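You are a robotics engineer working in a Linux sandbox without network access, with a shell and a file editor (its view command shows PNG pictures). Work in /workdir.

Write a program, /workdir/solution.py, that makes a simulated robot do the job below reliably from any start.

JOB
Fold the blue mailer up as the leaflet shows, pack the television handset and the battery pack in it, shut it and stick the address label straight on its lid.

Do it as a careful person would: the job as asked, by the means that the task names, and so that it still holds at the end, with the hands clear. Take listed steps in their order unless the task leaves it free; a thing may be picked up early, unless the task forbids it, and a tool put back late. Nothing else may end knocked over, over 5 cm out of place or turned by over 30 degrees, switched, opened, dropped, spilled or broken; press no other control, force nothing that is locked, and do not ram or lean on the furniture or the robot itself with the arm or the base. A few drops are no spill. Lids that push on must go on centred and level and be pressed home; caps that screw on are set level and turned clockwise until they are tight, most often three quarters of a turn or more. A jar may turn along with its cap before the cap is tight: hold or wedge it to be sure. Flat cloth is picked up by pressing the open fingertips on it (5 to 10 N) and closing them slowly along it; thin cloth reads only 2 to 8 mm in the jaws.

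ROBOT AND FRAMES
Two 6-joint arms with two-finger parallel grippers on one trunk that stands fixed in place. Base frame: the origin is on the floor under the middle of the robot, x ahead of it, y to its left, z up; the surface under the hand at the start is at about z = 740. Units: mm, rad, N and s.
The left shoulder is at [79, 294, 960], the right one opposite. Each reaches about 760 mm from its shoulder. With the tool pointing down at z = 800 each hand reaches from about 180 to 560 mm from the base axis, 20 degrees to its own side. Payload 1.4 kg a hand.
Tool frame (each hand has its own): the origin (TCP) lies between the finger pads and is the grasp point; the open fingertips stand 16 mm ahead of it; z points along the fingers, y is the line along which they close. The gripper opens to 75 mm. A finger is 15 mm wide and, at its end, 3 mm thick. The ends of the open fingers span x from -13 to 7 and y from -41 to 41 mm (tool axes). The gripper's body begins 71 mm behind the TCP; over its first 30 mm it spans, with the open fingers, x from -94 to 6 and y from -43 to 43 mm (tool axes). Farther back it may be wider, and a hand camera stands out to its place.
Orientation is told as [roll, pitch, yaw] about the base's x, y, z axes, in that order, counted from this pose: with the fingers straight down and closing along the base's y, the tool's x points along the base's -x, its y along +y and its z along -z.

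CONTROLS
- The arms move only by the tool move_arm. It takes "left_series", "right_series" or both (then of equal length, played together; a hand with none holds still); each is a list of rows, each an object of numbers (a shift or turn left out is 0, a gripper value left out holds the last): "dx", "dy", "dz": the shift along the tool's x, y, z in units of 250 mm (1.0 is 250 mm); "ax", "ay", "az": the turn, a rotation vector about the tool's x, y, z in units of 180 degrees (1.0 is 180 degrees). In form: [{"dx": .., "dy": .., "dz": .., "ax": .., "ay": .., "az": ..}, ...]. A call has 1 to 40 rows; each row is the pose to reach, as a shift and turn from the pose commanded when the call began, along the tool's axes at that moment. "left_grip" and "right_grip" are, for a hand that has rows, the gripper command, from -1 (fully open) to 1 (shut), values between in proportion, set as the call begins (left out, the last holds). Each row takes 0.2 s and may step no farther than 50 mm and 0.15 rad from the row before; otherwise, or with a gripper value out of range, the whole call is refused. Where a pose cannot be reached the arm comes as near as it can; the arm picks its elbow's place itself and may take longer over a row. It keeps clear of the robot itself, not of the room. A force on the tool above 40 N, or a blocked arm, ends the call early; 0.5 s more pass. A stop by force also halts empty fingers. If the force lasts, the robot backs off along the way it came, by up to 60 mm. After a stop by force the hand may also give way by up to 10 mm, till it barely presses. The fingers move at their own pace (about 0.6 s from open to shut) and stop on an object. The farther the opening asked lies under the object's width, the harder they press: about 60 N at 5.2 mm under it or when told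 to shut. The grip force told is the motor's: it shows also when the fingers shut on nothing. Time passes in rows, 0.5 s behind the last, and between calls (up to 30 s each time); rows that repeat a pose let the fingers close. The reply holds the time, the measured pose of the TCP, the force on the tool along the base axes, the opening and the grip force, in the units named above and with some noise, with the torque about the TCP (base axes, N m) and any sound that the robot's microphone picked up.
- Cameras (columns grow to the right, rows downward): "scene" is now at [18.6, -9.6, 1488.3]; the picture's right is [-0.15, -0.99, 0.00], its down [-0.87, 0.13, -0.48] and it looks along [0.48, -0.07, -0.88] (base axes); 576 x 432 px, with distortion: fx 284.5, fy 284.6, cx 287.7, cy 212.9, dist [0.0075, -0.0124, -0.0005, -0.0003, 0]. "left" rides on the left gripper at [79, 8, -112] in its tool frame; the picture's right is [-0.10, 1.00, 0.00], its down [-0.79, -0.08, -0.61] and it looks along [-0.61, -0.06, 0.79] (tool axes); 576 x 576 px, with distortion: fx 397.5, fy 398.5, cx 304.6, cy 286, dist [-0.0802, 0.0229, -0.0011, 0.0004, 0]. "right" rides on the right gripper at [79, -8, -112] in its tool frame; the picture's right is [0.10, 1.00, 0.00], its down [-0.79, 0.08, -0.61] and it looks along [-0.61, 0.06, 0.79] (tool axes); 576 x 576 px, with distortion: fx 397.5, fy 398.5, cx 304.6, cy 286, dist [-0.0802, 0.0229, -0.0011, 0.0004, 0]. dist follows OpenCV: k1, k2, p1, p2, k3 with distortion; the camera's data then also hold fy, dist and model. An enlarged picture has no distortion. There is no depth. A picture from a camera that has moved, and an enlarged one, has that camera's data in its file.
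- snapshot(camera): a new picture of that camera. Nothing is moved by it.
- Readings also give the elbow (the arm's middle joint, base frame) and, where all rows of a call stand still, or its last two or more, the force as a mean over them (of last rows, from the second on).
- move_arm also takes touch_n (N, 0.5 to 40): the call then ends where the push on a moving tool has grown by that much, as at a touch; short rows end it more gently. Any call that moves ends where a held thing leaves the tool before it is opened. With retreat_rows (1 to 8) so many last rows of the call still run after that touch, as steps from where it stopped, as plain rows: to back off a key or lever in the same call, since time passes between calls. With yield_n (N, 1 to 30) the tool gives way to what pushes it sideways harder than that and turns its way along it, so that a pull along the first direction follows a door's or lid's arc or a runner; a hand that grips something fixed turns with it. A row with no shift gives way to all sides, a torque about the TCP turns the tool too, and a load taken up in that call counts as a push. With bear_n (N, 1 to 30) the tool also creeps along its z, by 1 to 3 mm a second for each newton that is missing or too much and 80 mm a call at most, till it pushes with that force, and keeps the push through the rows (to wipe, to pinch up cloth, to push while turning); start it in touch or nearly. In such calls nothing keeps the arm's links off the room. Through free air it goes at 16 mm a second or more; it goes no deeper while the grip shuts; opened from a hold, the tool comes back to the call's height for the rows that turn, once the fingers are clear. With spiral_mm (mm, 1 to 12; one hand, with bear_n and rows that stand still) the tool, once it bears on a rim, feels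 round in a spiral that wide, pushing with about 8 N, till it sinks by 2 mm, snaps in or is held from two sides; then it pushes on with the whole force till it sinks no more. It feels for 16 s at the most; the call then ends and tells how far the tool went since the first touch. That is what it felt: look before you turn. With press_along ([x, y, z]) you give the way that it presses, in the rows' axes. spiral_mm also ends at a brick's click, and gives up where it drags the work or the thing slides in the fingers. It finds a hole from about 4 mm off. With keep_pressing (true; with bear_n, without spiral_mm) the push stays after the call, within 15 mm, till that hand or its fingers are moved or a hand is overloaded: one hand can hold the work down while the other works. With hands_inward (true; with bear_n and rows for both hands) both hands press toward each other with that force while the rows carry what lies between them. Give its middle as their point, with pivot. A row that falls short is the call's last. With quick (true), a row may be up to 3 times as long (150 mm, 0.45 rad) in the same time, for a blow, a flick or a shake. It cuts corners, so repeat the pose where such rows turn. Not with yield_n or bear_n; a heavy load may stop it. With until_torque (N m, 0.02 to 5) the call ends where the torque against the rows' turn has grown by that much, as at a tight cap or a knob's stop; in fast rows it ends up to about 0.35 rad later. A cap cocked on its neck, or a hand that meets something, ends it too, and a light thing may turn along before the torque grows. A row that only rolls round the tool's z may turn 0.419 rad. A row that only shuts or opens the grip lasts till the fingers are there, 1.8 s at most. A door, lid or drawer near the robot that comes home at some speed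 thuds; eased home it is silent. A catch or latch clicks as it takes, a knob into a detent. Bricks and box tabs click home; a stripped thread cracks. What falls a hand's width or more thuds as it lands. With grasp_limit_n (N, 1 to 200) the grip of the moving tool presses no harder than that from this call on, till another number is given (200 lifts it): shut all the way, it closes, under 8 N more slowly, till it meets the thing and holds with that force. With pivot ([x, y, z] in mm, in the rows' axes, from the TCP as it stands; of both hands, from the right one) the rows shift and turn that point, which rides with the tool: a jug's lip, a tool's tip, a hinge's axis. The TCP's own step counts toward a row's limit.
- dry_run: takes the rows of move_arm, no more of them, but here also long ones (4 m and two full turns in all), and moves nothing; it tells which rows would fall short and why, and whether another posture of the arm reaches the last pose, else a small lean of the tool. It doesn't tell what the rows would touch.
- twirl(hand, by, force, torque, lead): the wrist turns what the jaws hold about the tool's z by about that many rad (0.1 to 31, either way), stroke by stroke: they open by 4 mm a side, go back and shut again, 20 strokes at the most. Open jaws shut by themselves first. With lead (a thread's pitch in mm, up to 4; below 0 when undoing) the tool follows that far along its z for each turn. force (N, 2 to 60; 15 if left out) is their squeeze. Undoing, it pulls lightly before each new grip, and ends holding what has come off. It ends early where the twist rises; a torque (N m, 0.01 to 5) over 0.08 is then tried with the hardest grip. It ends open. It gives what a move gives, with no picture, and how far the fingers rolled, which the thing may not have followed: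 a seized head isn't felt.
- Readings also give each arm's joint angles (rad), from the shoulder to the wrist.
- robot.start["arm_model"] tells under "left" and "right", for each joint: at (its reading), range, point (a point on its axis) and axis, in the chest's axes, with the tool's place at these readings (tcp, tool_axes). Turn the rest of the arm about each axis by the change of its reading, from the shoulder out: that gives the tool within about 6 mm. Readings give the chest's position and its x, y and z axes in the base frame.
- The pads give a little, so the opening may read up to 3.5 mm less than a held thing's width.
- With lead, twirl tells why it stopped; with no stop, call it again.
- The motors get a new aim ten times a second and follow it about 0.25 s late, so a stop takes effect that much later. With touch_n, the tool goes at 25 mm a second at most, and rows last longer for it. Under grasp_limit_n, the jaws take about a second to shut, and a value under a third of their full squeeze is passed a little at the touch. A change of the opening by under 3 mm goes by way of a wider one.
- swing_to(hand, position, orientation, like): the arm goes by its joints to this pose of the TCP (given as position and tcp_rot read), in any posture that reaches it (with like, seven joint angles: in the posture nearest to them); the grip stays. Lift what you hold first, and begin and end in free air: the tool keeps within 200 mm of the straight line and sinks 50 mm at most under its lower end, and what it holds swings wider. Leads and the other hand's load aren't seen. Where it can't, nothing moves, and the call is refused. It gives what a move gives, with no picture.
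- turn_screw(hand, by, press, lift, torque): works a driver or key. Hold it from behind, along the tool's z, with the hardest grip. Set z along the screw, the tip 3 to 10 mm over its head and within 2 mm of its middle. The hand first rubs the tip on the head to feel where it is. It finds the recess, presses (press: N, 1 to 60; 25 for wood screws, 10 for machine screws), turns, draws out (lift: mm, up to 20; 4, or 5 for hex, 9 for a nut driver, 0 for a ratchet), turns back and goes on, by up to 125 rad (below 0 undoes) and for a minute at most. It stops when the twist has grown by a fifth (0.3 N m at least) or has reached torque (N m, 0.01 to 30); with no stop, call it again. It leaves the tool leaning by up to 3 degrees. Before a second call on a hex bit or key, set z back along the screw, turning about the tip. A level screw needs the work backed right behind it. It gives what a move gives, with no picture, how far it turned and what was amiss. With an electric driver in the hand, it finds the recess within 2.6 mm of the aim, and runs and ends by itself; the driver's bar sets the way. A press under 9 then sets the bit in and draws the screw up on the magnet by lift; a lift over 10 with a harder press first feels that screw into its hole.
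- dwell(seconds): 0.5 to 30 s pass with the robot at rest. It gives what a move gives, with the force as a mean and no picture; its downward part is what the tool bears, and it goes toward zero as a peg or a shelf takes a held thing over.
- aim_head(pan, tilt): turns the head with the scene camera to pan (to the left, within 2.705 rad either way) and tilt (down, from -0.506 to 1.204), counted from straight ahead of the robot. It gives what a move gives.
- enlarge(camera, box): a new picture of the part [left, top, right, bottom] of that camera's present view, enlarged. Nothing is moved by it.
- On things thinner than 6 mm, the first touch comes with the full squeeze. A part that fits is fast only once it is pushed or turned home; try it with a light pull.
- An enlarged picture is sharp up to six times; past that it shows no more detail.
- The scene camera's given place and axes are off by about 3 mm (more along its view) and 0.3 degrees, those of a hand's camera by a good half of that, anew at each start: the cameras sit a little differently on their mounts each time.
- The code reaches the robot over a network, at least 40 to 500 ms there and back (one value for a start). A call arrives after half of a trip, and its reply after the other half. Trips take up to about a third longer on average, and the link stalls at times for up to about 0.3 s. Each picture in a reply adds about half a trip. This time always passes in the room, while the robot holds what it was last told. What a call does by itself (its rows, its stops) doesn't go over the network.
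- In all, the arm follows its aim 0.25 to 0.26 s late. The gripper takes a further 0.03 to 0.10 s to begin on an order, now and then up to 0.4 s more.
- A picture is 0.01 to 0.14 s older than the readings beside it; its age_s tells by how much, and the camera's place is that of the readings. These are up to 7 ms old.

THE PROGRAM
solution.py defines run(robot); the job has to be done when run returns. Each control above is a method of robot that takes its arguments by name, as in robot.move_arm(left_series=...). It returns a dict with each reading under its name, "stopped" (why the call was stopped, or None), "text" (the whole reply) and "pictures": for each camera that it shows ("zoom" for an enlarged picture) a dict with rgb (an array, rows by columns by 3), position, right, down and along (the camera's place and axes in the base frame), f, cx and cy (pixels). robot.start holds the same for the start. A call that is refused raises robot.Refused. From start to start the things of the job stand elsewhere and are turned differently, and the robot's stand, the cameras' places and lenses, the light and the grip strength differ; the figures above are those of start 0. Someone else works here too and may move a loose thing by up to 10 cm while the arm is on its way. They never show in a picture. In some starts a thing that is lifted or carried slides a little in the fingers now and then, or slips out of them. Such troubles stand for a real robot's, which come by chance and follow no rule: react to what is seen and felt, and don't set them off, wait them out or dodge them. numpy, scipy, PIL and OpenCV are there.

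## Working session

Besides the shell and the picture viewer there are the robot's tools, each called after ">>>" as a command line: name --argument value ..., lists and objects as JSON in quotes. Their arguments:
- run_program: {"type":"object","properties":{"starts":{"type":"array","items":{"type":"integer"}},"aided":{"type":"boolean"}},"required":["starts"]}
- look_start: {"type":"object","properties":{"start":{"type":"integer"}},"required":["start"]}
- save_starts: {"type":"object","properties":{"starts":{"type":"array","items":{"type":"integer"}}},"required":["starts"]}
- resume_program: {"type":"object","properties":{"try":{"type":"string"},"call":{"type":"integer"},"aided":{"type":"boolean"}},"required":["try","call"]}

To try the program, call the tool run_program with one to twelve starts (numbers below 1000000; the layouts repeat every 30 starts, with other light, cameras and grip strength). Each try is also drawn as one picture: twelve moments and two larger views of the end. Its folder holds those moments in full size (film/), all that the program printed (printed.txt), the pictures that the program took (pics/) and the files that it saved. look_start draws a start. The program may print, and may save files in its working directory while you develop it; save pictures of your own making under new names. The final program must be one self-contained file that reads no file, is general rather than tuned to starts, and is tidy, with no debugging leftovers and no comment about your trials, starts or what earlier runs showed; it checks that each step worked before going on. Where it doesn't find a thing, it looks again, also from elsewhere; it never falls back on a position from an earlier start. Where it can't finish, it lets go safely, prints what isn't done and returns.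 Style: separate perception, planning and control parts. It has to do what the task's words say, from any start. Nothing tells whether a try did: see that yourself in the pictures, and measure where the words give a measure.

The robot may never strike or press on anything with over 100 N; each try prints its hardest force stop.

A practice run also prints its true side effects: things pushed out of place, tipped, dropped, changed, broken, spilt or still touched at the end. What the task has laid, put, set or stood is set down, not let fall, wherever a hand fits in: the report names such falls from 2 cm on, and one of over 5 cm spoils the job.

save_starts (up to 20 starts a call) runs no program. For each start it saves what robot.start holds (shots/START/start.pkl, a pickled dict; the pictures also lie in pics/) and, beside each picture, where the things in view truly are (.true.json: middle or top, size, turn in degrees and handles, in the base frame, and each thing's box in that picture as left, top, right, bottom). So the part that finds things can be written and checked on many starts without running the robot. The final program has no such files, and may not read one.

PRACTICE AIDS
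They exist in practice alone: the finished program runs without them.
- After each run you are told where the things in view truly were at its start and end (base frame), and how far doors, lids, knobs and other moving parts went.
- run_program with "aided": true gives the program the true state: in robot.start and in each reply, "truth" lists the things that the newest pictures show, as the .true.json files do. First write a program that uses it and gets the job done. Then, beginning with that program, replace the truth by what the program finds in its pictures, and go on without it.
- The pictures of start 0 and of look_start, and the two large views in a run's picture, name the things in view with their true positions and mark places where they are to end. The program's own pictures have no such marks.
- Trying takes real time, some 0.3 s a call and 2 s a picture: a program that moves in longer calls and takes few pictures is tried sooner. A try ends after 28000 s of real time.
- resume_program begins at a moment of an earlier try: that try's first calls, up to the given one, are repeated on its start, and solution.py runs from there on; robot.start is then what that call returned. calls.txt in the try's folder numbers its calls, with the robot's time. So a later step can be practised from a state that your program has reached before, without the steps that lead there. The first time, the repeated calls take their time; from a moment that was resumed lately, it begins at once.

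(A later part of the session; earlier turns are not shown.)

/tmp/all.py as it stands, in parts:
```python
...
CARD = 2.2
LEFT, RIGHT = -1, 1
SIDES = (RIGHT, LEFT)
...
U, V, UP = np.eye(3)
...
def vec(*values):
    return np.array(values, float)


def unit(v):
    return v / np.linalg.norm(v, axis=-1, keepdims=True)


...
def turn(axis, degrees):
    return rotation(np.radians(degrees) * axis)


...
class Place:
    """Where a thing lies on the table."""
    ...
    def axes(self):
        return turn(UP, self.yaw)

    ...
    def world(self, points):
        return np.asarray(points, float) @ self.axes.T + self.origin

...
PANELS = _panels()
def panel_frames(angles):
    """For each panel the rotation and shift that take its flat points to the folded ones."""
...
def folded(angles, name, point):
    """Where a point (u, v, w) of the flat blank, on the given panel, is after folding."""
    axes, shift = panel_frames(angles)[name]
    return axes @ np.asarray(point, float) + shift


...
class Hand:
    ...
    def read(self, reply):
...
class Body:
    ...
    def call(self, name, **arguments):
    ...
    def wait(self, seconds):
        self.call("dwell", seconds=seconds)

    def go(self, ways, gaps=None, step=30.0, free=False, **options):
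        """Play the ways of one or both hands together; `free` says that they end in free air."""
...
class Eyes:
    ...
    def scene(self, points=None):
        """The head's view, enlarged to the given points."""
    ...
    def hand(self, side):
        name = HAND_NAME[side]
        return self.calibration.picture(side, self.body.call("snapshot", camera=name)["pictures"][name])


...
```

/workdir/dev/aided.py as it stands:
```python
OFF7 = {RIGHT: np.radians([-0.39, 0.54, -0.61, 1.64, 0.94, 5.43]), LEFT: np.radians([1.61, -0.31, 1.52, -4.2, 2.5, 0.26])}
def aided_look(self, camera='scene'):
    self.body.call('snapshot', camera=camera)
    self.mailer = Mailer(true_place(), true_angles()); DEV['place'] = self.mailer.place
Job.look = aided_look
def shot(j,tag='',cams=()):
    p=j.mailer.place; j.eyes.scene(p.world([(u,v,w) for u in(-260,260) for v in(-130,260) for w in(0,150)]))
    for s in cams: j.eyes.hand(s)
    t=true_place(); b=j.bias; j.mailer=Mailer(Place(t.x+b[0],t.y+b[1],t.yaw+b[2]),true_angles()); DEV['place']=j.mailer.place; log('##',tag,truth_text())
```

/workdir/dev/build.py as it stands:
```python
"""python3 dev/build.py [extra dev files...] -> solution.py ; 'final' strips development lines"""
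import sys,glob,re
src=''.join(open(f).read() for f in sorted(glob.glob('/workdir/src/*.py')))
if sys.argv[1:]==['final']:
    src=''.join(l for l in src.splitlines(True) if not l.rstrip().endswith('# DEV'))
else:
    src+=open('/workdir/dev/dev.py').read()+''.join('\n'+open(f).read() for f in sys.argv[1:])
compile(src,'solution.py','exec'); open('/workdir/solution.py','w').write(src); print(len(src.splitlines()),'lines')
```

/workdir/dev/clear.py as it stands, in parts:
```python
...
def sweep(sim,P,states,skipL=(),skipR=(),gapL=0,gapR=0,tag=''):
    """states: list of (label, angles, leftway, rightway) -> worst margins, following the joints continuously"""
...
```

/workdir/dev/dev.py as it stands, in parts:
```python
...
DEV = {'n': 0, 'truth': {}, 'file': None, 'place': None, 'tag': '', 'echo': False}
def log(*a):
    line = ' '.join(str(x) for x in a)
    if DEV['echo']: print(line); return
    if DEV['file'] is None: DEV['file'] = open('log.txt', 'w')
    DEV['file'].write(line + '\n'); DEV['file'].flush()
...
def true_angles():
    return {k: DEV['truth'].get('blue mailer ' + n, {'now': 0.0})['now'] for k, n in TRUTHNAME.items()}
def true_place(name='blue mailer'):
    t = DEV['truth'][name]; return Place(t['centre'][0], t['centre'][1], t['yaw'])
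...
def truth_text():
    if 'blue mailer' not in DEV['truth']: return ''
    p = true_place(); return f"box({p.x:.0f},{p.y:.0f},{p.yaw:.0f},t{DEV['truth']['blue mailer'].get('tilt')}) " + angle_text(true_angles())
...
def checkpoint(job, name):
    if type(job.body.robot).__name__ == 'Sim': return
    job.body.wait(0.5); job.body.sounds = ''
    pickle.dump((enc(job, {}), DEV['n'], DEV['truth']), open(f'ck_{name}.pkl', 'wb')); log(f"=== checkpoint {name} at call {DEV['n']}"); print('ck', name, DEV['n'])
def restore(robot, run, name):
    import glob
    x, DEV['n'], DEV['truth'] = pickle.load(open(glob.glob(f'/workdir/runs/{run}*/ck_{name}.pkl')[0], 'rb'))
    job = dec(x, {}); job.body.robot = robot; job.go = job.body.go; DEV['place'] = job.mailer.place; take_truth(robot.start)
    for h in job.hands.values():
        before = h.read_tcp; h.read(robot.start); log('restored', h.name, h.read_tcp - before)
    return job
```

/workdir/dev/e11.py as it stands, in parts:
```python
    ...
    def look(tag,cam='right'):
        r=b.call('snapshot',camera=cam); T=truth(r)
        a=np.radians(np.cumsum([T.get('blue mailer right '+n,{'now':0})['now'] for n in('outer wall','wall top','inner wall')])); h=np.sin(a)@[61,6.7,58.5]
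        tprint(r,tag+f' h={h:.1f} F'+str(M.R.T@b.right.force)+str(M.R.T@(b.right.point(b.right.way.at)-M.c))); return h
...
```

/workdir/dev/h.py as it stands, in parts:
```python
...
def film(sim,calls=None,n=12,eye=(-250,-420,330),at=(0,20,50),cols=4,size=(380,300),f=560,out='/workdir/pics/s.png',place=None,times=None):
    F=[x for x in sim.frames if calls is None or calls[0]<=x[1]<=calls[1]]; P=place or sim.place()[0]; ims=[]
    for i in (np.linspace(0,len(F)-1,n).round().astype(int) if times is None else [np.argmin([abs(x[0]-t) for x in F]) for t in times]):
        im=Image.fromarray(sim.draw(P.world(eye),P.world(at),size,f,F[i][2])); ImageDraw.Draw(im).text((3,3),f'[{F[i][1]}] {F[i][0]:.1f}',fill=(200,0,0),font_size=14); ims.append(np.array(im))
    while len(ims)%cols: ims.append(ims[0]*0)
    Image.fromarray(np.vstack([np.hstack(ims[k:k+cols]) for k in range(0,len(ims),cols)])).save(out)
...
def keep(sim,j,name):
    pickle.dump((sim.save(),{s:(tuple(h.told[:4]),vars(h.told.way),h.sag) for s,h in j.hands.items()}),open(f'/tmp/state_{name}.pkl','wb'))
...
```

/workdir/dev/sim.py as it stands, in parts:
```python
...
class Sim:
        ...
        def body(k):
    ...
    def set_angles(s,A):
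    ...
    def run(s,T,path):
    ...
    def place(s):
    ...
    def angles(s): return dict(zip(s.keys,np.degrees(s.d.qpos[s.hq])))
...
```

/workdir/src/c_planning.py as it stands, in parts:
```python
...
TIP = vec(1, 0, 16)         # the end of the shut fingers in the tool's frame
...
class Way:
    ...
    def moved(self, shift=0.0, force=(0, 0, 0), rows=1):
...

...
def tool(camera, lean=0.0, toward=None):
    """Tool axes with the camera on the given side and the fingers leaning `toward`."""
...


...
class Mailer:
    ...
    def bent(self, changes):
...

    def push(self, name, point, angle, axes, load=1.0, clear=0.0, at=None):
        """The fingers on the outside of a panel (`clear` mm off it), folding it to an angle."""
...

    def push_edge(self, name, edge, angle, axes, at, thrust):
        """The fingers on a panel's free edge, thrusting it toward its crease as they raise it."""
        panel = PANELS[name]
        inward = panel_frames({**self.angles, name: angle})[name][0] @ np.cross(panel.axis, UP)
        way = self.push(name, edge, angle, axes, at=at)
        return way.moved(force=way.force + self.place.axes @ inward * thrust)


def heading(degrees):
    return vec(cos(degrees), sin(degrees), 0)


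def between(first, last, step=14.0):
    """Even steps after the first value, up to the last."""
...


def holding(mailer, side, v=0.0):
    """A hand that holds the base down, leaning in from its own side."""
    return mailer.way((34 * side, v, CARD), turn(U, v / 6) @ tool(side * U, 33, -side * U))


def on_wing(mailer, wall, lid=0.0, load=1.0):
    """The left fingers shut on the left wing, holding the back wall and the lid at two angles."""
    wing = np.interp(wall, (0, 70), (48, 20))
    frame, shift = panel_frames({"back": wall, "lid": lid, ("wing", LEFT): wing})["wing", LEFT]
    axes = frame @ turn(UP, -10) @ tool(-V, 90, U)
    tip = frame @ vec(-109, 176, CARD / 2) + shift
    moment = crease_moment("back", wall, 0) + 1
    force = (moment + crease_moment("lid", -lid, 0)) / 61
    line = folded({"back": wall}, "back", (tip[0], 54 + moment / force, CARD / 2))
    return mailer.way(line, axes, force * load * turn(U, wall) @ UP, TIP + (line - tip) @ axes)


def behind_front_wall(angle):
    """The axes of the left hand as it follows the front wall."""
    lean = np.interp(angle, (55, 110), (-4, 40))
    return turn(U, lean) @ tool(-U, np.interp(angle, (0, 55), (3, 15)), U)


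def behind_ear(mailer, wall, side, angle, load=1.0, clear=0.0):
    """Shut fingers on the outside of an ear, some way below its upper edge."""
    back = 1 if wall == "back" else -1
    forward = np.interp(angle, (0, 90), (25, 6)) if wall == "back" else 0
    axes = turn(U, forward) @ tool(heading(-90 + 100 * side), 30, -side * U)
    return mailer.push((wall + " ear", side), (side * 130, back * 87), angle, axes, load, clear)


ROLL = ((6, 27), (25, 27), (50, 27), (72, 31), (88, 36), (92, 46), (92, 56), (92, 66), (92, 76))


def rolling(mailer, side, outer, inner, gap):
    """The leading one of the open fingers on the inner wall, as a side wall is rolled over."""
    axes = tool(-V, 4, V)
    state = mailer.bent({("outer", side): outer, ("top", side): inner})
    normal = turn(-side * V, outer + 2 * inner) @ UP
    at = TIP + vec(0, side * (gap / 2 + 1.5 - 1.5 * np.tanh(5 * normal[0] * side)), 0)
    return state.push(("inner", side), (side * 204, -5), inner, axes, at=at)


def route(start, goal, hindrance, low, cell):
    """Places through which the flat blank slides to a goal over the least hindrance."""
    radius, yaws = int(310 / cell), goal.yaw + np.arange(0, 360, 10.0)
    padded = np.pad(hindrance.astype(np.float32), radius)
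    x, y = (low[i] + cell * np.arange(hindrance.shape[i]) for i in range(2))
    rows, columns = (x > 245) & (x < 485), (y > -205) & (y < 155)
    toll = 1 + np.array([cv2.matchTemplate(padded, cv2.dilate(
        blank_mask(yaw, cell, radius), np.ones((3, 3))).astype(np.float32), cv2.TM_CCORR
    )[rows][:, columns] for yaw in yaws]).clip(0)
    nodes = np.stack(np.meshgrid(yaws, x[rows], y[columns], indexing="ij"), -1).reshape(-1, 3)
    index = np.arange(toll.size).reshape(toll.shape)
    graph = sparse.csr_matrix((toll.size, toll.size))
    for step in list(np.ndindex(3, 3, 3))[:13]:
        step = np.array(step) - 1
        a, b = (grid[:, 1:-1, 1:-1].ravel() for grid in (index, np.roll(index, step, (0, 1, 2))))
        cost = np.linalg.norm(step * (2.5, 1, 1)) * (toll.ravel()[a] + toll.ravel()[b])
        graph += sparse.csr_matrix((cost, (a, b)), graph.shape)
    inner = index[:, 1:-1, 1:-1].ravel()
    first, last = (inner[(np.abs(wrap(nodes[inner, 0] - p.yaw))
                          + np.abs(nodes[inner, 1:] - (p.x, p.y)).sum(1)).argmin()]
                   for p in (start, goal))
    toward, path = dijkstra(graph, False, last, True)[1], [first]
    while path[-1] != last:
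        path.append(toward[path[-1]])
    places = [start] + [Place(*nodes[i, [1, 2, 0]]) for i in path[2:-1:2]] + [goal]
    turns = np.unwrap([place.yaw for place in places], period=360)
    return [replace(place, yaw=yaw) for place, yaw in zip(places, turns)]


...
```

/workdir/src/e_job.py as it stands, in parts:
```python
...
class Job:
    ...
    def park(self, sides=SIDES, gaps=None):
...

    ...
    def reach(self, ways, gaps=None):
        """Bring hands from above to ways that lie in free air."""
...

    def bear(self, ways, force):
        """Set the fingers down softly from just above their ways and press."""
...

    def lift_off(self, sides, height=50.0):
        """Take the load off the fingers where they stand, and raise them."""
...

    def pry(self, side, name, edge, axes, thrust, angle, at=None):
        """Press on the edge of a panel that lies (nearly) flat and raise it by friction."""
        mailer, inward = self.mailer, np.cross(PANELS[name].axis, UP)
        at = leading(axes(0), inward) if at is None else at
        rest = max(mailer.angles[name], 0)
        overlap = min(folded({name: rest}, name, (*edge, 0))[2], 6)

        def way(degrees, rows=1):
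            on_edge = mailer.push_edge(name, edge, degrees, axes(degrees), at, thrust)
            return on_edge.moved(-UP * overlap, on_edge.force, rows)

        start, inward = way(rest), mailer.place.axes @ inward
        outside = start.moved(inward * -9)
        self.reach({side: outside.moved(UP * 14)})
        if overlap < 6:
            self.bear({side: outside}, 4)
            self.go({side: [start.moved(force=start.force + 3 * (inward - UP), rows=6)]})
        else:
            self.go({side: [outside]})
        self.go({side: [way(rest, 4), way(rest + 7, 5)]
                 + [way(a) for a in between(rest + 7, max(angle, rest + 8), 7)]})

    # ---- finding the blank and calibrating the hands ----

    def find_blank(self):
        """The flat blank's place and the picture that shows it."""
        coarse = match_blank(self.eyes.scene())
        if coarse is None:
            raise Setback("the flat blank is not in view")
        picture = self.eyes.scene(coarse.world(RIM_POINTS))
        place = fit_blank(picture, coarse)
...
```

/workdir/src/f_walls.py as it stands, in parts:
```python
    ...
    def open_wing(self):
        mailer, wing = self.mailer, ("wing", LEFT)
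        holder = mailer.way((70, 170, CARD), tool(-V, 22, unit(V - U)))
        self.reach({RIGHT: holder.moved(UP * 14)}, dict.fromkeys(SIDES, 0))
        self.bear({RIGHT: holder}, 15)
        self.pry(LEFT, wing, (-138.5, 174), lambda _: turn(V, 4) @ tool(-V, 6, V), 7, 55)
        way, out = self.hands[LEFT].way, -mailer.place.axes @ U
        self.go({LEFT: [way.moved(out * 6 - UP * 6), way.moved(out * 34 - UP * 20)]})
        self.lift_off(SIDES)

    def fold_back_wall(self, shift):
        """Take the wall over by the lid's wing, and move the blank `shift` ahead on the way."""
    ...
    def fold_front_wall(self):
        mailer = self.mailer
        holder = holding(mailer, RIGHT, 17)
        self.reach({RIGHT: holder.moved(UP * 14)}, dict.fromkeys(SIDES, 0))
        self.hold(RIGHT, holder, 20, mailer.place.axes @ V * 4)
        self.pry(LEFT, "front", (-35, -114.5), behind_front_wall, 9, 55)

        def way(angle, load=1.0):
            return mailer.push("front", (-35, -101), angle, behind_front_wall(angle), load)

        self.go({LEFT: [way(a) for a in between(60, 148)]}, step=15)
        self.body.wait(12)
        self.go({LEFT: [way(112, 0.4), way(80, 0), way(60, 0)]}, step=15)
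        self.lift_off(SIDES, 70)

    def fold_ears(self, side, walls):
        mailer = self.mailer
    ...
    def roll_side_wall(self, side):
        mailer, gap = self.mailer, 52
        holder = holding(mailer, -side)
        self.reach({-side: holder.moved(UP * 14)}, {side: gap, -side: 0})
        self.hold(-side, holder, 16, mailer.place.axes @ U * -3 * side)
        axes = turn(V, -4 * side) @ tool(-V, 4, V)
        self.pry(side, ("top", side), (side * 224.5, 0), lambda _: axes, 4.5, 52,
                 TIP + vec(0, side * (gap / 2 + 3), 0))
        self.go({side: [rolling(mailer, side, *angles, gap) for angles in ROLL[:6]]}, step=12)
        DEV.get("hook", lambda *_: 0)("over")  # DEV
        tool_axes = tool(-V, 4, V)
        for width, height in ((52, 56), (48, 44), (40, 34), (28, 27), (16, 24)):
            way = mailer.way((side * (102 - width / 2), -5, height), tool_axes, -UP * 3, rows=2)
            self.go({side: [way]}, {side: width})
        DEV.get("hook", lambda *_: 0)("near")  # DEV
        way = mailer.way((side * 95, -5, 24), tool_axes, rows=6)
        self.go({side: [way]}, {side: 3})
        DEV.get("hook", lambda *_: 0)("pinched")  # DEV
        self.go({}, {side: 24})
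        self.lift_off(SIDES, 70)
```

```bash
cd /workdir && python3 - <<'E'
import re
p='src/c_planning.py'; s=open(p).read()
a=s.index('    def push_edge('); b=s.index('def heading(')
s=s[:a]+'''    def push_edge(self, name, edge, angle, axes, thrust, overlap=0.0, gap=0.0, load=1.0):
        """A finger's back on a panel's free edge, thrusting it toward its crease as it rises.

        The finger reaches `overlap` mm past the edge; once the panel leans away from the finger,
        it is the tip that pushes, on the panel's face.
        """
        frame = panel_frames({**self.angles, name: angle})[name][0]
        flat_inward = np.cross(PANELS[name].axis, UP)
        inward, normal = frame @ flat_inward, frame @ UP
        ahead = np.sign(unit(inward + normal) @ axes[:, 1] if angle < 60 else normal @ axes[:, 1])
        tip = TIP + vec(0, ahead * (gap / 2 + 3), 0)
        shaft = unit(vec(0, ahead * 0.19, -1))
        if normal @ axes @ shaft < 0:
            return self.push(name, edge + flat_inward[:2] * overlap, angle, axes, load, at=tip)
        way = self.push(name, edge, angle, axes, load, at=tip + shaft * overlap)
        return way.moved(force=way.force + self.place.axes @ inward * thrust * min(normal @ axes @ shaft * 2, 1))


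'''+s[b:]
s=s.replace('''    lean = np.interp(angle, (55, 110), (-4, 40))
    return turn(U, lean) @ tool(-U, np.interp(angle, (0, 55), (3, 15)), U)''','''    lean = np.interp(angle, (10, 110), (-4, 36))
    return turn(U, lean) @ tool(-U, np.interp(angle, (0, 55), (3, 15)), U)''')
open(p,'w').write(s)
p='src/e_job.py'; s=open(p).read()
a=s.index('    def pry('); b=s.index('    # ---- finding the blank')
s=s[:a]+'''    def pry(self, side, name, edge, axes, thrust, angle, gap=0.0):
        """Press on the edge of a panel that lies flat, raise it by friction and let it go."""
        mailer = self.mailer
        inward = mailer.place.axes @ np.cross(PANELS[name].axis, UP)

        def way(degrees, rows=1):
            on_edge = mailer.push_edge(name, edge, degrees, axes, thrust, gap=gap)
            return replace(on_edge, rows=rows)

        rest = max(mailer.angles[name], 0)
        start = way(rest).moved(-UP * min(folded({name: rest}, name, (*edge, 0))[2], 6), way(rest).force)
        outside = start.moved(inward * -9)
        self.reach({side: outside.moved(UP * 14)})
        self.bear({side: outside}, 4)
        self.go({side: [start.moved(force=start.force + 3 * (inward - UP), rows=6)]})
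        self.go({side: [way(rest, 4), way(rest + 7, 5)] + [way(a) for a in between(rest + 7, angle, 7)]})
        self.go({side: [way(angle).moved(-6 * (inward + UP)), way(0).moved(-14 * inward + 14 * UP)]})

    def take_edge(self, side, way):
        """Come from outside and below the edge to a way that pushes on it."""
        ahead = unit(way.force * (1, 1, 0))
        self.go({side: [way.moved(ahead * -14)]}, free=True)
        self.go({side: [way.moved(force=ahead * np.linalg.norm(way.force), rows=4), replace(way, rows=2)]})

'''+s[b:]
open(p,'w').write(s)
p='src/f_walls.py'; s=open(p).read()
s=s.replace('''lambda _: turn(V, 4) @ tool(-V, 6, V), 7, 55)
        way, out = self.hands[LEFT].way, -mailer.place.axes @ U
        self.go({LEFT: [way.moved(out * 6 - UP * 6), way.moved(out * 34 - UP * 20)]})
''','''turn(V, 4) @ tool(-V, 6, V), 7, 55)
''')
a=s.index('        self.pry(LEFT, "front"'); b=s.index('        self.lift_off(SIDES, 70)\n\n    def fold_ears')
s=s[:a]+'''        edge = vec(-35, -114.5)
        self.pry(LEFT, "front", edge, behind_front_wall(0), 9, 55)
        self.look()

        def way(angle, load=1.0):
            return mailer.push_edge("front", edge, angle, behind_front_wall(angle), 6 * load, 15, load=load)

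        rest = self.mailer.angles["front"]
        self.take_edge(LEFT, way(rest))
        self.go({LEFT: [way(a) for a in between(rest, 148, 10)]}, step=15)
        self.body.wait(12)
        self.go({LEFT: [way(112, 0.4), way(80, 0), way(60, 0)]}, step=15)
'''+s[b:]
open(p,'w').write(s)
E
cat > /tmp/t4.py <<'E'
exec(open('/workdir/dev/h.py').read())
import sys
sim=Sim(Place(390,17,-90),[]); j=Job(sim); j.park(gaps={1:0,-1:0}); sim.rec=True
sim.set_angles({'back':84,'lid':-35,('wing',LEFT):22}); sim.run(.5,None); j.look()
DEV['quiet']+=('lift_off','hold')
j.fold_front_wall(); j.look(); keep(sim,j,'front')
film(sim,n=12,eye=(-420,-250,230),at=(-40,-50,50))
E
python3 /tmp/t4.py | cut -c1-250
```

```text
[8] pry<fold_front_wall t=20 |l[ -34 -116    1] F[ -6 -17   4] g-0 box(391,17,-91,t0) B=83 L=-36 Lw=22   L.f+0>table:12,front:18 R.f+0>base0:19 R.f-0>base0:9
[9] pry<fold_front_wall t=24 |l[-33 -71  52] F[ -4 -10   1] g-0 box(392,17,-91,t0) F=23 B=83 L=-36 Lw=22   L.f+0>front:12 R.body>left_body:13 R.f+0>base0:19 R.f-0>base0:9
[10] pry<fold_front_wall t=26 |l[ -34 -132   15] F[1 1 3] g-0 box(392,17,-91,t0) F=23 B=83 L=-36 Lw=22   R.body>left_body:4 R.f+0>base0:17 R.f-0>base0:11
[12] take_edge<fold_front_wall t=27 |l[ -28 -131   11] F[ 5  5 -2] g-0 box(392,18,-91,t0) F=23 B=83 L=-36 Lw=22   R.f+0>base0:17 R.f-0>base0:10
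[13] take_edge<fold_front_wall t=30 |l[ -26 -114   15] F[ -4 -12   5] g-0 box(392,18,-91,t0) F=24 B=83 L=-36 Lw=22   L.f+0>front:8 R.f+0>base0:18 R.f-0>base0:10
[14] fold_front_wall<<module> t=33 |l[-25 -20  33] F[ -3 -16  18] g-0 box(393,18,-92,t0) F=140 B=83 L=-36 Rfe=-2 Lfe=-2 Lw=22   L.f+0>front:17 L.f-0>front:8 R.f+0>base0:18 R.f-0>base0:10
[15] fold_front_wall<<module> t=45 |l[-27 -16  31] F[ -3 -13  15] g-0 box(397,17,-93,t0) F=140 B=83 L=-36 Rfe=-2 Lfe=-2 Lw=22   L.f+0>front:16 L.f-0>front:6 R.body>left_body:7 R.f+0>base0:18 R.f-0>base0:10
[16] fold_front_wall<<module> t=47 |l[-28 -89  39] F[-5 -5  2] g-0 box(397,17,-93,t0) F=86 B=83 L=-36 Lw=22   L.f+0>front:12 L.f-0>front:3 R.body>left_body:5 R.f+0>base0:18 R.f-0>base0:10
```

View /workdir/pics/s.png

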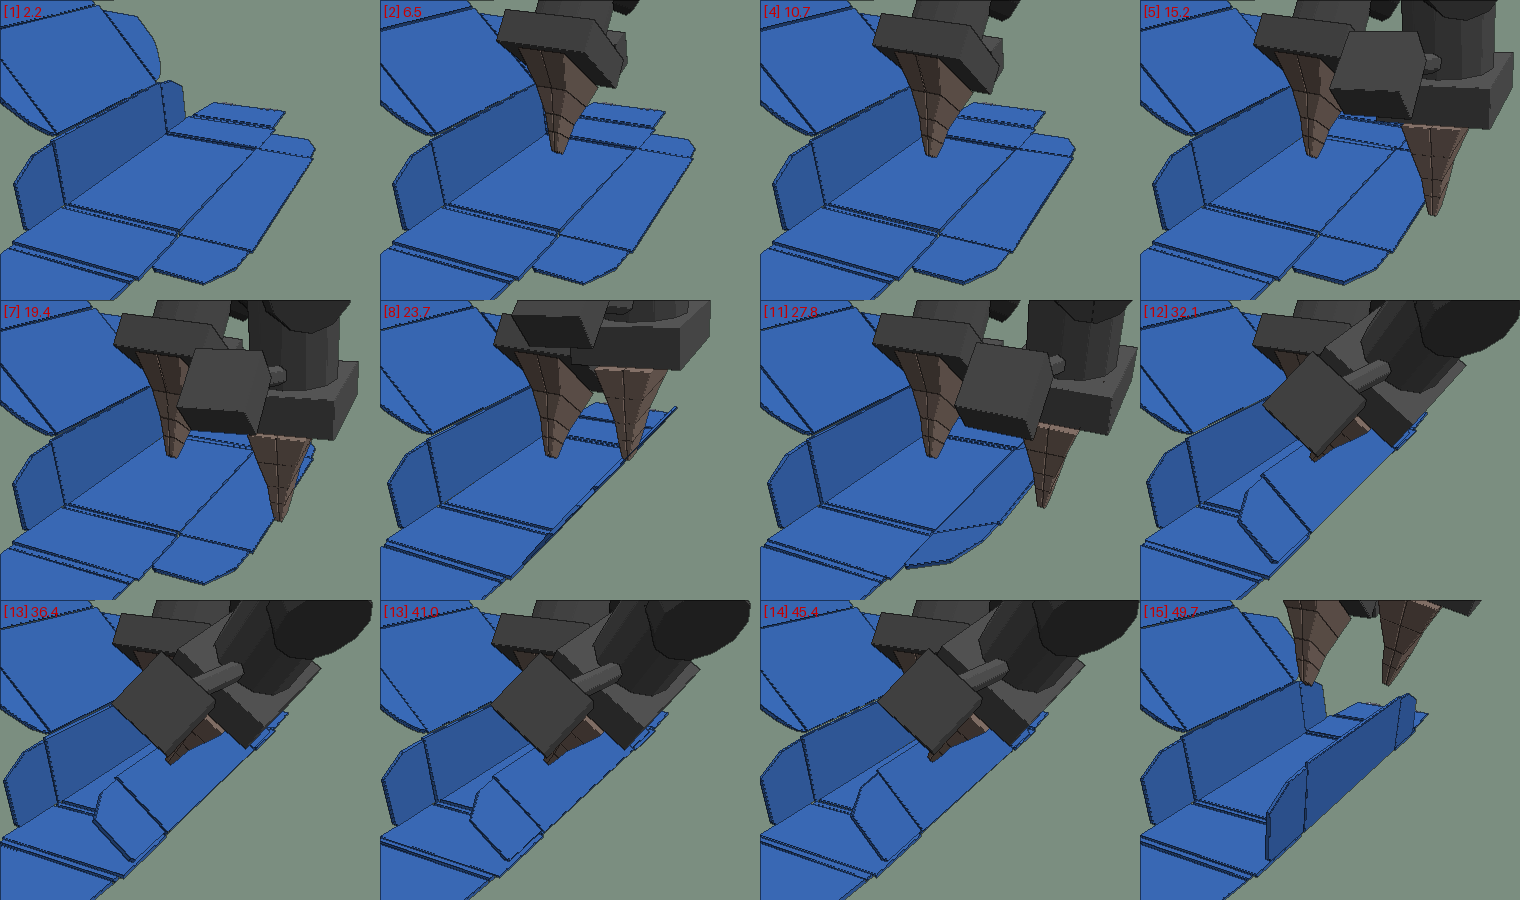

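```bash
cd /workdir && cat > /tmp/s1.py <<'E'
exec(open('/workdir/dev/h.py').read())
import itertools,io,contextlib
sim=Sim(Place(390,17,-90),[]); P=Place(390,17,-90)
res=[]
for uL,uH,vH,hd,lean in itertools.product((-35,-45),(25,35),(12,20),(0,-12,-24),(26,33,40)):
    A={'back':86,'lid':-28,('wing',LEFT):25}; m=Mailer(P,{**dict.fromkeys(PANELS,0.),**A}); S_=[]
    H=m.way((uH,vH,CARD),tool(heading(hd),lean,-U),-UP*20)
    for a in(30,55): S_.append((f'p{a}',{**A,'front':a},m.push_edge('front',vec(uL,-114.5),a,turn(U,-4)@tool(-U,6,U),9),H))
    for a in(60,80,100,120,140): S_.append((f'f{a}',{**A,'front':a},m.push_edge('front',vec(uL,-114.5),a,behind_front_wall(a),6,15),H))
    with contextlib.redirect_stdout(io.StringIO()): w=sweep(sim,P,S_,skipL=[('f0,f1','front')],skipR=[('f0,f1,f2','base'),('f0,f1,f2','table')])
    res.append((min(w['Lc'][0],w['Rc'][0]),(uL,uH,vH,hd,lean),{k:(round(v[0]),v[1]) for k,v in w.items() if v[0]<30}))
res.sort(key=lambda r:-r[0])
for r in res[:12]: print(r[1:])
E
python3 /tmp/s1.py | cut -c1-250
```

```text
((-35, 35, 12, 0, 26), {'Lc': (6, 'f140:body>right_body'), 'Rc': (6, 'f140:f2>front')})
((-45, 35, 12, 0, 26), {'Lc': (8, 'f140:body>right_body'), 'Rc': (6, 'f140:f2>front')})
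((-35, 35, 12, -12, 26), {'Lc': (13, 'f60:f2>front'), 'Rc': (5, 'f140:f2>front')})
((-45, 35, 12, -12, 26), {'Lc': (13, 'f60:f2>front'), 'Rc': (5, 'f140:f2>front')})
((-45, 25, 12, 0, 26), {'Lc': (6, 'f140:body>right_body'), 'Rc': (5, 'p30:body>lid')})
((-35, 25, 12, -12, 26), {'Lc': (13, 'f60:f2>front'), 'Rc': (5, 'p30:body>lid')})
((-45, 25, 12, -12, 26), {'Lc': (13, 'f60:f2>front'), 'Rc': (5, 'p30:body>lid')})
((-35, 25, 12, 0, 26), {'Lc': (5, 'f140:body>right_body'), 'Rc': (5, 'f140:body>left_body')})
((-35, 35, 12, 0, 33), {'Lc': (8, 'f140:body>right_body'), 'Rc': (3, 'p30:body>lid')})
((-45, 35, 12, 0, 33), {'Lc': (10, 'f140:body>right_body'), 'Rc': (3, 'p30:body>lid')})
((-35, 25, 12, 0, 33), {'Lc': (7, 'f140:body>right_body'), 'Rc': (3, 'p30:body>lid')})
((-45, 25, 12, 0, 33), {'Lc': (8, 'f140:body>right_body'), 'Rc': (3, 'p30:body>lid')})
```

```bash
cd /workdir && python3 - <<'E'
p='src/c_planning.py'; s=open(p).read()
a=s.index('def holding('); b=s.index('def on_wing(')
s=s[:a]+'''def holding(mailer, side, v=0.0, lean=33.0):
    """A hand that holds the base down, leaning in from its own side."""
    return mailer.way((35 * side, v, CARD), tool(heading(-90 + (90 - v) * side), lean, -side * U))


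'''+s[b:]
open(p,'w').write(s)
p='src/f_walls.py'; s=open(p).read()
s=s.replace('holding(mailer, RIGHT, 17)','holding(mailer, RIGHT, 12, 26)').replace('vec(-35, -114.5)','vec(-40, -114.5)').replace('behind_front_wall(0), 9, 55','behind_front_wall(0), 9, 52')
open(p,'w').write(s)
p='src/c_planning.py'; s=open(p).read()
s=s.replace("np.interp(angle, (0, 55), (3, 15))","np.interp(angle, (0, 55), (6, 15))")
open(p,'w').write(s)
E
python3 /tmp/t4.py | cut -c1-250
cat > /tmp/s1.py <<'E'
exec(open('/workdir/dev/h.py').read())
import itertools,io,contextlib
sim=Sim(Place(390,17,-90),[]); P=Place(390,17,-90)
for a in (0,30,60,100,140):
  res=[]
  for hd,lean,fw,h in itertools.product((-20,10,35),(25,35,45),(-5,5,15,25),(18,30)):
    side=LEFT
    A={'back':86,'lid':-28,('wing',LEFT):25,'front':86,('front ear',side):85}; m=Mailer(P,{**dict.fromkeys(PANELS,0.),**A})
    axes=turn(U,fw)@tool(heading(-90+(90+hd)*side),lean,-side*U)
    w_=m.push(('back ear',side),(side*132,54+h),a,axes,1,10 if a==0 else 0)
    with contextlib.redirect_stdout(io.StringIO()): w=sweep(sim,P,[('',{**A,('back ear',side):a},w_,holding(m,-side))],skipL=[('f0','back_ear')],skipR=[('f0,f1,f2','base'),('f0,f1,f2','table')])
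    if w['Lj'][0]>3: res.append((w['Lc'][0],(hd,lean,fw,h),round(w['Lc'][0]),w['Lc'][1]))
  res.sort(key=lambda r:-r[0]); print(a,[r[1:] for r in res[:6]])
E
python3 /tmp/s1.py | cut -c1-350
```

```text
[8] pry<fold_front_wall t=20 |l[ -40 -115    1] F[ -5 -17   4] g-0 box(392,17,-91,t0) B=83 L=-36 Lw=22   L.f+0>table:7,front:12 R.f-0>base0:25
[9] pry<fold_front_wall t=24 |l[-30 -52  53] F[-1 -2 -1] g-0 box(393,17,-92,t0) F=21 B=83 L=-36 Lw=22   L.f+0>front:12 R.body>left_body:4 R.f-0>base0:26
[10] pry<fold_front_wall t=26 |r[33  7  5] F[-1  5 24] g-0 |l[ -40 -132   15] F[1 1 3] g-0 box(393,17,-92,t0) F=21 B=83 L=-36 Lw=22   R.body>left_body:3 R.f-0>base0:26
[12] take_edge<fold_front_wall t=27 |l[ -32 -133    9] F[ 4  5 -2] g-0 box(393,17,-92,t0) F=21 B=83 L=-36 Lw=22   R.f-0>base0:26
[13] take_edge<fold_front_wall t=29 |l[ -29 -115   12] F[ -4 -12   4] g-0 box(393,17,-92,t0) F=21 B=83 L=-36 Lw=22   L.f+0>front:7 R.f-0>base0:27
[14] fold_front_wall<<module> t=32 |l[-30 -19  33] F[ -4 -16  18] g-0 box(394,18,-92,t0) F=140 B=83 L=-36 Rfe=-2 Lfe=-2 Lw=22   L.f+0>front:16 L.f-0>front:5 R.f+2>front:9 R.f-0>base0:29
[15] fold_front_wall<<module> t=44 |l[-31 -18  32] F[ -3 -13  16] g-0 box(396,18,-93,t0) F=140 B=83 L=-36 Rfe=-2 Lfe=-2 Lw=22   L.f+0>front:15 L.f-0>front:4 R.f+2>front:8 R.f-0>base0:26
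[16] fold_front_wall<<module> t=47 |l[-33 -89  39] F[-5 -5  2] g-0 box(396,18,-93,t0) F=86 B=83 L=-36 Lw=22   L.f+0>front:14 L.f-0>front:4 R.f+2>front:5 R.f-0>base0:26
0 [((-20, 45, 25, 30), 0, ':f1>back_earL'), ((10, 45, 15, 30), -1, ':f1>back_earL'), ((35, 45, 15, 30), -3, ':f1>back_earL'), ((35, 35, 15, 30), -4, ':f1>back_earL'), ((10, 45, 5, 30), -4, ':f3>wingL'), ((-20, 45, -5, 30), -4, ':body>wingL')]
30 [((35, 45, -5, 30), 0, ':f1>back_earL'), ((10, 45, 5, 30), -1, ':f1>back_earL'), ((10, 35, 5, 30), -1, ':f1>back_earL'), ((35, 45, 5, 30), -1, ':f1>back_earL'), ((35, 35, 5, 30), -1, ':f1>back_earL'), ((10, 25, 15, 30), -1, ':f1>back_earL')]
60 [((35, 45, 15, 30), 16, ':f2>back_earL'), ((35, 45, -5, 30), 2, ':f1>back_earL'), ((10, 45, 5, 30), 2, ':f1>back_earL'), ((-20, 45, 15, 30), 2, ':f1>back_earL'), ((35, 45, 5, 30), 1, ':f1>back_earL'), ((-20, 45, 25, 30), 1, ':f1>back_earL')]
100 [((10, 45, 15, 30), 12, ':f1>front_earL'), ((-20, 45, 25, 18), 9, ':f0>outerL'), ((10, 25, 25, 30), 8, ':f1>front_earL'), ((-20, 45, 15, 18), 8, ':f2>back_earL'), ((35, 45, 5, 30), 5, ':f1>back_earL'), ((10, 45, 25, 30), 5, ':f1>back_earL')]
140 [((35, 35, 5, 30), 10, ':f2>back_earL'), ((35, 45, 25, 30), 9, ':f2>front_earL'), ((10, 45, 25, 30), 9, ':f1>back_earL'), ((35, 35, 25, 30), 8, ':f1>back_earL'), ((35, 45, 15, 30), 8, ':f1>back_earL'), ((35, 25, 5, 18), 7, ':f2>back_earL')]
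```

```bash
cd /workdir && python3 - <<'E'
p='src/c_planning.py'; s=open(p).read()
a=s.index('def behind_ear('); b=s.index('ROLL = ')
s=s[:a]+'''def behind_ear(mailer, wall, side, angle, load=1.0, clear=0.0):
    """Shut fingers on the outside of an ear; they drag it down so that its wall does not tip."""
    back = 1 if wall == "back" else -1
    forward = np.interp(angle, (0, 90), (20, 10)) if wall == "back" else 0
    axes = turn(U, forward) @ tool(heading(-90 + 100 * side), 36, -side * U)
    way = mailer.push((wall + " ear", side), (side * 131, back * 82), angle, axes, load, clear)
    drag = np.interp(angle, (90, 140), (0, 2.3)) * load * vec(-0.8 * side, -0.6 * back, -1)
    return way.moved(force=way.force + mailer.place.axes @ drag)


'''+s[b:]
open(p,'w').write(s)
p='src/f_walls.py'; s=open(p).read()
s=s.replace('behind_front_wall(0), 9, 52','behind_front_wall(0), 9, 46')
a=s.index('        axes = turn(V, -4 * side) @ tool(-V, 4, V)'); b=s.index('        DEV.get("hook", lambda *_: 0)("over")')
s=s[:a]+'''        axes = turn(V, -4 * side) @ tool(-V, 4, V)
        self.pry(side, ("top", side), vec(side * 224.5, 0), axes, 4.5, 52, gap)
        self.look()
        rest = [self.mailer.angles[name, side] for name in ("outer", "top", "inner")]
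        self.take_edge(side, rolling(self.mailer, side, rest[0], rest[1], gap))
        self.go({side: [rolling(self.mailer, side, *angles, gap) for angles in ROLL[:6]]}, step=12)
'''+s[b:]
open(p,'w').write(s)
p='src/c_planning.py'; s=open(p).read()
a=s.index('def rolling('); b=s.index('def route(')
s=s[:a]+'''def rolling(mailer, side, outer, inner, gap):
    """The leading one of the open fingers on the inner wall, as a side wall is rolled over."""
    state = mailer.bent({("outer", side): outer, ("top", side): inner})
    return state.push_edge(("inner", side), vec(side * 224.5, -5), inner, tool(-V, 4, V), 2, 17, gap)


'''+s[b:]
s=s.replace('''        ahead = np.sign(unit(inward + normal) @ axes[:, 1] if angle < 60 else normal @ axes[:, 1])
''','''        ahead = np.sign(flat_inward @ axes[:, 1])
''')
open(p,'w').write(s)
E
cat >> /tmp/t4.py <<'E'
for s in (LEFT,RIGHT): j.fold_ears(s,('front','back')); j.look()
keep(sim,j,'ears')
for s in (LEFT,RIGHT): j.roll_side_wall(s); j.look(); n0=sim.n
film(sim,n=16,eye=(-220,-450,300),at=(0,0,50),calls=(n0-31,n0-16))
E
python3 /tmp/t4.py | cut -c1-270 | tail -n +8 | sed 's/box([^)]*)//; s/<<module>//'
```

```text
[16] fold_front_wall t=46 |l[-33 -89  39] F[-5 -5  2] g-0  F=86 B=83 L=-36 Lw=22   L.f+0>front:13 L.f-0>front:5 R.f+2>front:6 R.f-0>base0:26
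[22] fold_ears t=59 |l[-96 -41  26] F[-13   7   8] g-0  F=83 B=83 L=-36 Lfe=132 Lw=22   L.f+0>front_earL:8 L.f+1>front_earL:28 L.f-1>front_earL:19 R.f+0>base0:6 R.f-0>base0:6
[23] fold_ears t=71 |r[37 -1  6] F[ 0  1 21] g-0 |l[-75 -48  24] F[-6  2  3] g-0  F=77 B=83 L=-36 Lfe=136 Lw=22   L.f-0>front_earL:3 L.f-1>front_earL:15 R.f+0>base0:11 R.f-0>base0:13
[24] fold_ears t=74 |l[-111  -22   28] F[ 2  7 -2] g-0  F=86 B=83 L=-36 Lfe=82 Lw=22   L.f+0>front_earL:1 L.f+1>front_earL:1 L.f-0>front_earL:3 L.f-1>front_earL:5 R.f+0>base0:11 R.f-0>base0:13
[27] fold_ears t=81 |l[-84  45  34] F[-11 -11   8] g-0  F=86 B=65 L=-36 Lfe=82 Lbe=140 Lw=22   L.f+0>back_earL:12 L.f-0>back_earL:3 R.f+0>base0:11 R.f-0>base0:12
[28] fold_ears t=93 |r[37  2  6] F[ 1  1 20] g-0 |l[-73  36  27] F[-7 -7  4] g-0  F=86 B=76 L=-36 Lfe=82 Lbe=140 Lw=22   L.f+0>back_earL:11 R.f+0>base0:12 R.f-0>base0:12
[29] fold_ears t=95 |l[-110   30   35] F[ 2  7 -2] g-0  F=86 B=83 L=-36 Lfe=82 Lbe=86 Lw=22   L.f+0>back_earL:5 L.f+1>back_earL:1 R.f+0>base0:12 R.f-0>base0:11
[36] fold_ears t=110 |r[ 89 -40  30] F[12  4  9] g-0  F=82 B=83 L=-36 Rfe=140 Lfe=82 Lbe=86 Lw=22   L.f+0>base0:7 L.f-0>base0:7 R.f+0>front_earR:20 R.f+1>front_earR:20 R.f-0>front_earR:16 R.f-1>front_earR:1
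[37] fold_ears t=122 |r[ 76 -39  29] F[7 2 4] g-0 |l[-32   2   6] F[-1  0 26] g-0  F=73 B=83 L=-36 Rfe=140 Lfe=82 Lbe=86 Lw=22   L.f+0>base0:13 L.f-0>base0:14 R.f+0>front_earR:4 R.f+1>front_earR:12
[38] fold_ears t=124 |r[106 -20  34] F[-3  6 -2] g-0  F=86 B=83 L=-36 Rfe=86 Lfe=82 Lbe=86 Lw=22   L.f+0>base0:12 L.f-0>base0:14 R.f+0>front_earR:3 R.f+1>front_earR:4 R.f-0>front_earR:1
[41] fold_ears t=132 |r[85 54 36] F[13 -9  9] g-0  F=86 B=66 L=-36 Rfe=86 Rbe=140 Lfe=82 Lbe=86 Lw=22   L.f+0>base0:12 L.f-0>base0:15 R.f+0>back_earR:4 R.f+1>back_earR:1 R.f-0>back_earR:13
[42] fold_ears t=144 |r[75 39 26] F[ 8 -5  4] g-0 |l[-31   4   6] F[-1  0 26] g-0  F=86 B=78 L=-36 Rfe=86 Rbe=140 Lfe=82 Lbe=86 Lw=22   L.f+0>base0:12 L.f-0>base0:15 R.f-0>back_earR:12
[43] fold_ears t=146 |r[109  29  34] F[-3  7 -2] g-0  F=86 B=83 L=-36 Rfe=86 Rbe=86 Lfe=82 Lbe=86 Lw=22   L.f+0>base0:11 L.f-0>base0:15 R.f-0>back_earR:6 R.f-1>back_earR:2
[52] pry<roll_side_wall t=165 |r[28  3  6] F[ 3  1 24] g-0 |l[-254    3    3] F[-10  -6   4] g52  F=86 B=83 L=-36 Rfe=86 Rbe=86 Lfe=82 Lbe=86 Lw=22   L.f-0>table:9,innerL:8 R.f+0>base0:16 R.f-0>base0:12
[53] pry<roll_side_wall t=169 |l[-222    4   58] F[-4 -1  0] g52  F=86 B=83 L=-36 Rfe=86 Rbe=86 Lfe=82 Lbe=86 Lw=22 Lt=29 Li=32   L.f-0>table:1,innerL:8 R.f+0>base0:16 R.f-0>base0:12
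[54] pry<roll_side_wall t=171 |r[26  4  6] F[ 3  1 24] g-0 |l[-265    3   17] F[0 2 3] g52  F=86 B=83 L=-36 Rfe=86 Rbe=86 Lfe=82 Lbe=86 Lw=22 Lt=9 Li=11   L.f-0>innerL:4 R.f+0>base0:16 R.f-0>base0:11
[56] take_edge<roll_side_wall t=172 |l[-266    0    5] F[0 2 3] g52  F=86 B=83 L=-36 Rfe=86 Rbe=86 Lfe=82 Lbe=86 Lw=22 Lt=9 Li=11   R.f+0>base0:16 R.f-0>base0:11
[57] take_edge<roll_side_wall t=174 |l[-253   -2    5] F[-4 -5  3] g52  F=86 B=83 L=-36 Rfe=86 Rbe=86 Lfe=82 Lbe=86 Lw=22 Lt=9 Li=12   L.f-1>innerLtab1:2,innerL:3 R.f+0>base0:16 R.f-0>base0:11
[58] roll_side_wall t=180 |r[25  4  6] F[ 2  1 23] g-0 |l[-85  -1  66] F[-1  3  6] g52  F=85 B=83 L=-36 Rfe=86 Rbe=86 Lfe=88 Lbe=87 Lw=22 Lo=83 Lt=55 Li=46   L.f-0>innerL:4,innerLtab1:1 L.f-1>innerL:3,innerLtab1:1 R.f+0>base0:16 R.f-0>base0:11
[59] roll_side_wall t=181 |l[-79  -1  57] F[-1  3  6] g52  F=85 B=83 L=-36 Rfe=86 Rbe=86 Lfe=88 Lbe=88 Lw=22 Lo=87 Lt=59 Li=48   L.f-0>innerL:4 R.f+0>base0:16 R.f-0>base0:10
[60] roll_side_wall t=182 |l[-78  -1  47] F[1 2 7] g48  F=85 B=83 L=-36 Rfe=86 Rbe=86 Lfe=88 Lbe=88 Lw=22 Lo=89 Lt=65 Li=53   L.f+0>outerL:4 L.f-0>innerL:4 R.f+0>base0:17 R.f-0>base0:10
[61] roll_side_wall t=183 |l[-81  -1  39] F[1 1 7] g40  F=86 B=83 L=-36 Rfe=86 Rbe=86 Lfe=89 Lbe=88 Lw=22 Lo=89 Lt=71 Li=60   L.f+0>outerL:4 L.f+1>outerL:6 L.f-0>innerL:5 R.f+0>base0:17 R.f-0>base0:10
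[62] roll_side_wall t=185 |l[-86  -1  34] F[2 3 9] g28  F=86 B=83 L=-36 Rfe=86 Rbe=86 Lfe=89 Lbe=89 Lw=22 Lo=90 Lt=77 Li=71   L.f+0>outerL:3 L.f+1>outerL:6 L.f-0>innerL:5 R.f+0>base0:16 R.f-0>base0:9
[63] roll_side_wall t=186 |l[-92  -1  32] F[4 7 8] g16  F=86 B=82 L=-37 Rfe=86 Rbe=86 Lfe=89 Lbe=89 Lw=21 Lo=90 Lt=84 Li=82   L.f+0>outerL:4 L.f+1>outerL:6 L.f-0>innerL:6 R.f+0>base0:15 R.f-0>base0:8
[64] roll_side_wall t=188 |r[23  5  6] F[ 2  0 23] g-0 |l[-97  -1  32] F[2 7 4] g8  F=86 B=82 L=-36 Rfe=86 Rbe=86 Lfe=88 Lbe=88 Lw=21 Lo=89 Lt=79 Li=102   L.body>wingL:1 L.f+0>outerL:18 L.f+1>outerL:40 L.f-0>innerL:18 L.f-1>innerL:22 L.f-2>inn
[65] roll_side_wall t=189 |l[-90   0  31] F[2 4 3] g24  F=86 B=82 L=-37 Rfe=86 Rbe=86 Lfe=88 Lbe=88 Lw=21 Lo=87 Lt=74 Li=83   L.body>wingL:1 L.f+0>outerL:7 L.f+1>outerL:19 L.f-0>innerL:9 L.f-1>innerL:9 L.f-2>innerL:6 R.f+0>base0:17 R.f-0>base0
[73] pry<roll_side_wall t=210 |r[216  18   9] F[ 4 -5  3] g52 |l[-18  23  16] F[-5  9 29] g8  F=82 B=78 L=-36 Rfe=86 Rbe=86 Lfe=90 Lbe=91 Lw=22 Lo=92 Lt=78 Li=104   L.f+1>outerL:24 L.f+2>outerL:23 L.f+3>outerL:25 L.f-0>innerL:40 L.f-1>innerL:16 L.f-2>i
[74] pry<roll_side_wall t=214 |r[203  12  57] F[ 2  0 -4] g52 |l[-16  20  12] F[-3 11 27] g8  F=82 B=79 L=-34 Rfe=86 Rbe=86 Lfe=91 Lbe=91 Lw=22 Lo=92 Lt=78 Li=104   L.f+1>outerL:23 L.f+2>outerL:26 L.f+3>outerL:29 L.f-0>innerL:35 L.f-1>innerL:17 L.f-2>i
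[75] pry<roll_side_wall t=216 |r[268   2  19] F[-1  0  4] g52 |l[-15  18  11] F[-3 10 26] g8  F=82 B=79 L=-36 Rfe=86 Rbe=86 Lfe=90 Lbe=91 Lw=22 Lo=92 Lt=78 Li=104   L.f+1>outerL:17 L.f+2>outerL:28 L.f+3>outerL:30 L.f-0>innerL:20 L.f-1>innerL:15 L.f-2>i
TRUNK right [ 226.7 -121.4  766.1] -3
TRUNK right [ 210.  -100.7  763.7] -27
TRUNK right [193.2 -80.1 761.3] -38
TRUNK right [176.5 -59.5 759. ] -47Traceback (most recent call last):
  File "/tmp/t4.py", line 10, in <module>
    for s in (LEFT,RIGHT): j.roll_side_wall(s); j.look(); n0=sim.n
                           ~~~~~~~~~~~~~~~~^^^
  File "/tmp/all.py", line 1268, in roll_side_wall
    self.take_edge(side, rolling(self.mailer, side, rest[0], rest[1], gap))
    ~~~~~~~~~~~~~~^^^^^^^^^^^^^^^^^^^^^^^^^^^^^^^^^^^^^^^^^^^^^^^^^^^^^^^^^
  File "/tmp/all.py", line 1109, in take_edge
    self.go({side: [way.moved(ahead * -14)]}, free=True)
    ~~~~~~~^^^^^^^^^^^^^^^^^^^^^^^^^^^^^^^^^^^^^^^^^^^^^
  File "/tmp/all.py", line 943, in go
    rows = self._rows(self._interpolated(ways, step))
  File "/tmp/all.py", line 993, in _rows
    plans = {side: self.hands[side].plan(track) for side, track in ways.items()}
                   ~~~~~~~~~~~~~~~~~~~~~^^^^^^^
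  File "/tmp/all.py", line 901, in plan
    raise Setback(f"the {self.name} hand does not reach {way.point.round()}")
Setback: the right hand does not reach [160. -39. 757.]
```

```bash
cd /workdir && python3 - <<'E'
p='src/c_planning.py'; s=open(p).read()
s+='''

def watching(mailer, side):
    """A pose beside the mailer from which the hand's camera sees all of it."""
    return mailer.way((230 * side, -40, 130), tool(-V, 50, -side * U))
'''
open(p,'w').write(s)
p='src/f_walls.py'; s=open(p).read()
s=s.replace('''        way = mailer.way((side * 95, -5, 24), tool_axes, rows=6)
        self.go({side: [way]}, {side: 3})
        DEV.get("hook", lambda *_: 0)("pinched")  # DEV
        self.go({}, {side: 24})
''','''        way = mailer.way((side * 95, -5, 24), tool_axes, rows=6)
        self.go({side: [way]}, {side: 6})
        DEV.get("hook", lambda *_: 0)("pinched")  # DEV
        self.go({}, {side: 45})
''')
open(p,'w').write(s)
E
cat > dev/aided.py <<'E'
def aided_look(self, camera='scene'):
    if type(self.body.robot).__name__ == 'Sim':
        self.body.call('snapshot', camera=camera); self.mailer = Mailer(true_place(), true_angles()); DEV['place'] = self.mailer.place
    else: shot(self)
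Job.look = aided_look
def shot(j,tag='',cams=()):
    p=j.mailer.place; j.eyes.scene(p.world([(u,v,w) for u in(-240,240) for v in(-120,230) for w in(0,150)]))
    for s in cams: j.eyes.hand(s)
    t=true_place(); b=j.bias; j.mailer=Mailer(Place(t.x+b[0],t.y+b[1],t.yaw+b[2]),true_angles()); DEV['place']=j.mailer.place; log('##',tag,truth_text())
def watch(j,tag,ck=True):
    j.go({s:[watching(j.mailer,s)] for s in SIDES},step=45,free=True); shot(j,tag,SIDES)
    DEV.setdefault('data',[]).append((tag,DEV['n'],deepcopy(DEV['truth']))); pickle.dump(DEV['data'],open('data.pkl','wb'))
    if ck: checkpoint(j,tag)
    return j.mailer.angles
from copy import deepcopy
E
cat > dev/r2.py <<'E'
@guarded
def run(robot):
    j=restore(robot,'025','flat'); DEV['quiet']=('scene','hand','park')
    for k in range(3):
        j.open_wing(); shot(j,'wing')
        if j.mailer.angles['wing',LEFT]>12: break
    else: return
    checkpoint(j,'wing')
    j.fold_back_wall(85)
    if watch(j,'back')['back']<70: return
    j.fold_front_wall()
    if watch(j,'front')['front']<70: return
    for s in (LEFT,RIGHT): j.fold_ears(s,('front','back'))
    A=watch(j,'ears')
    if min(A[w+' ear',s] for w in('front','back') for s in SIDES)<70: return
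    DEV['hook']=lambda tag: shot(j,tag,(RIGHT,LEFT))
    j.roll_side_wall(LEFT); watch(j,'sideL')
E
python3 dev/build.py dev/aided.py dev/r2.py
```

```text
1403 lines
```

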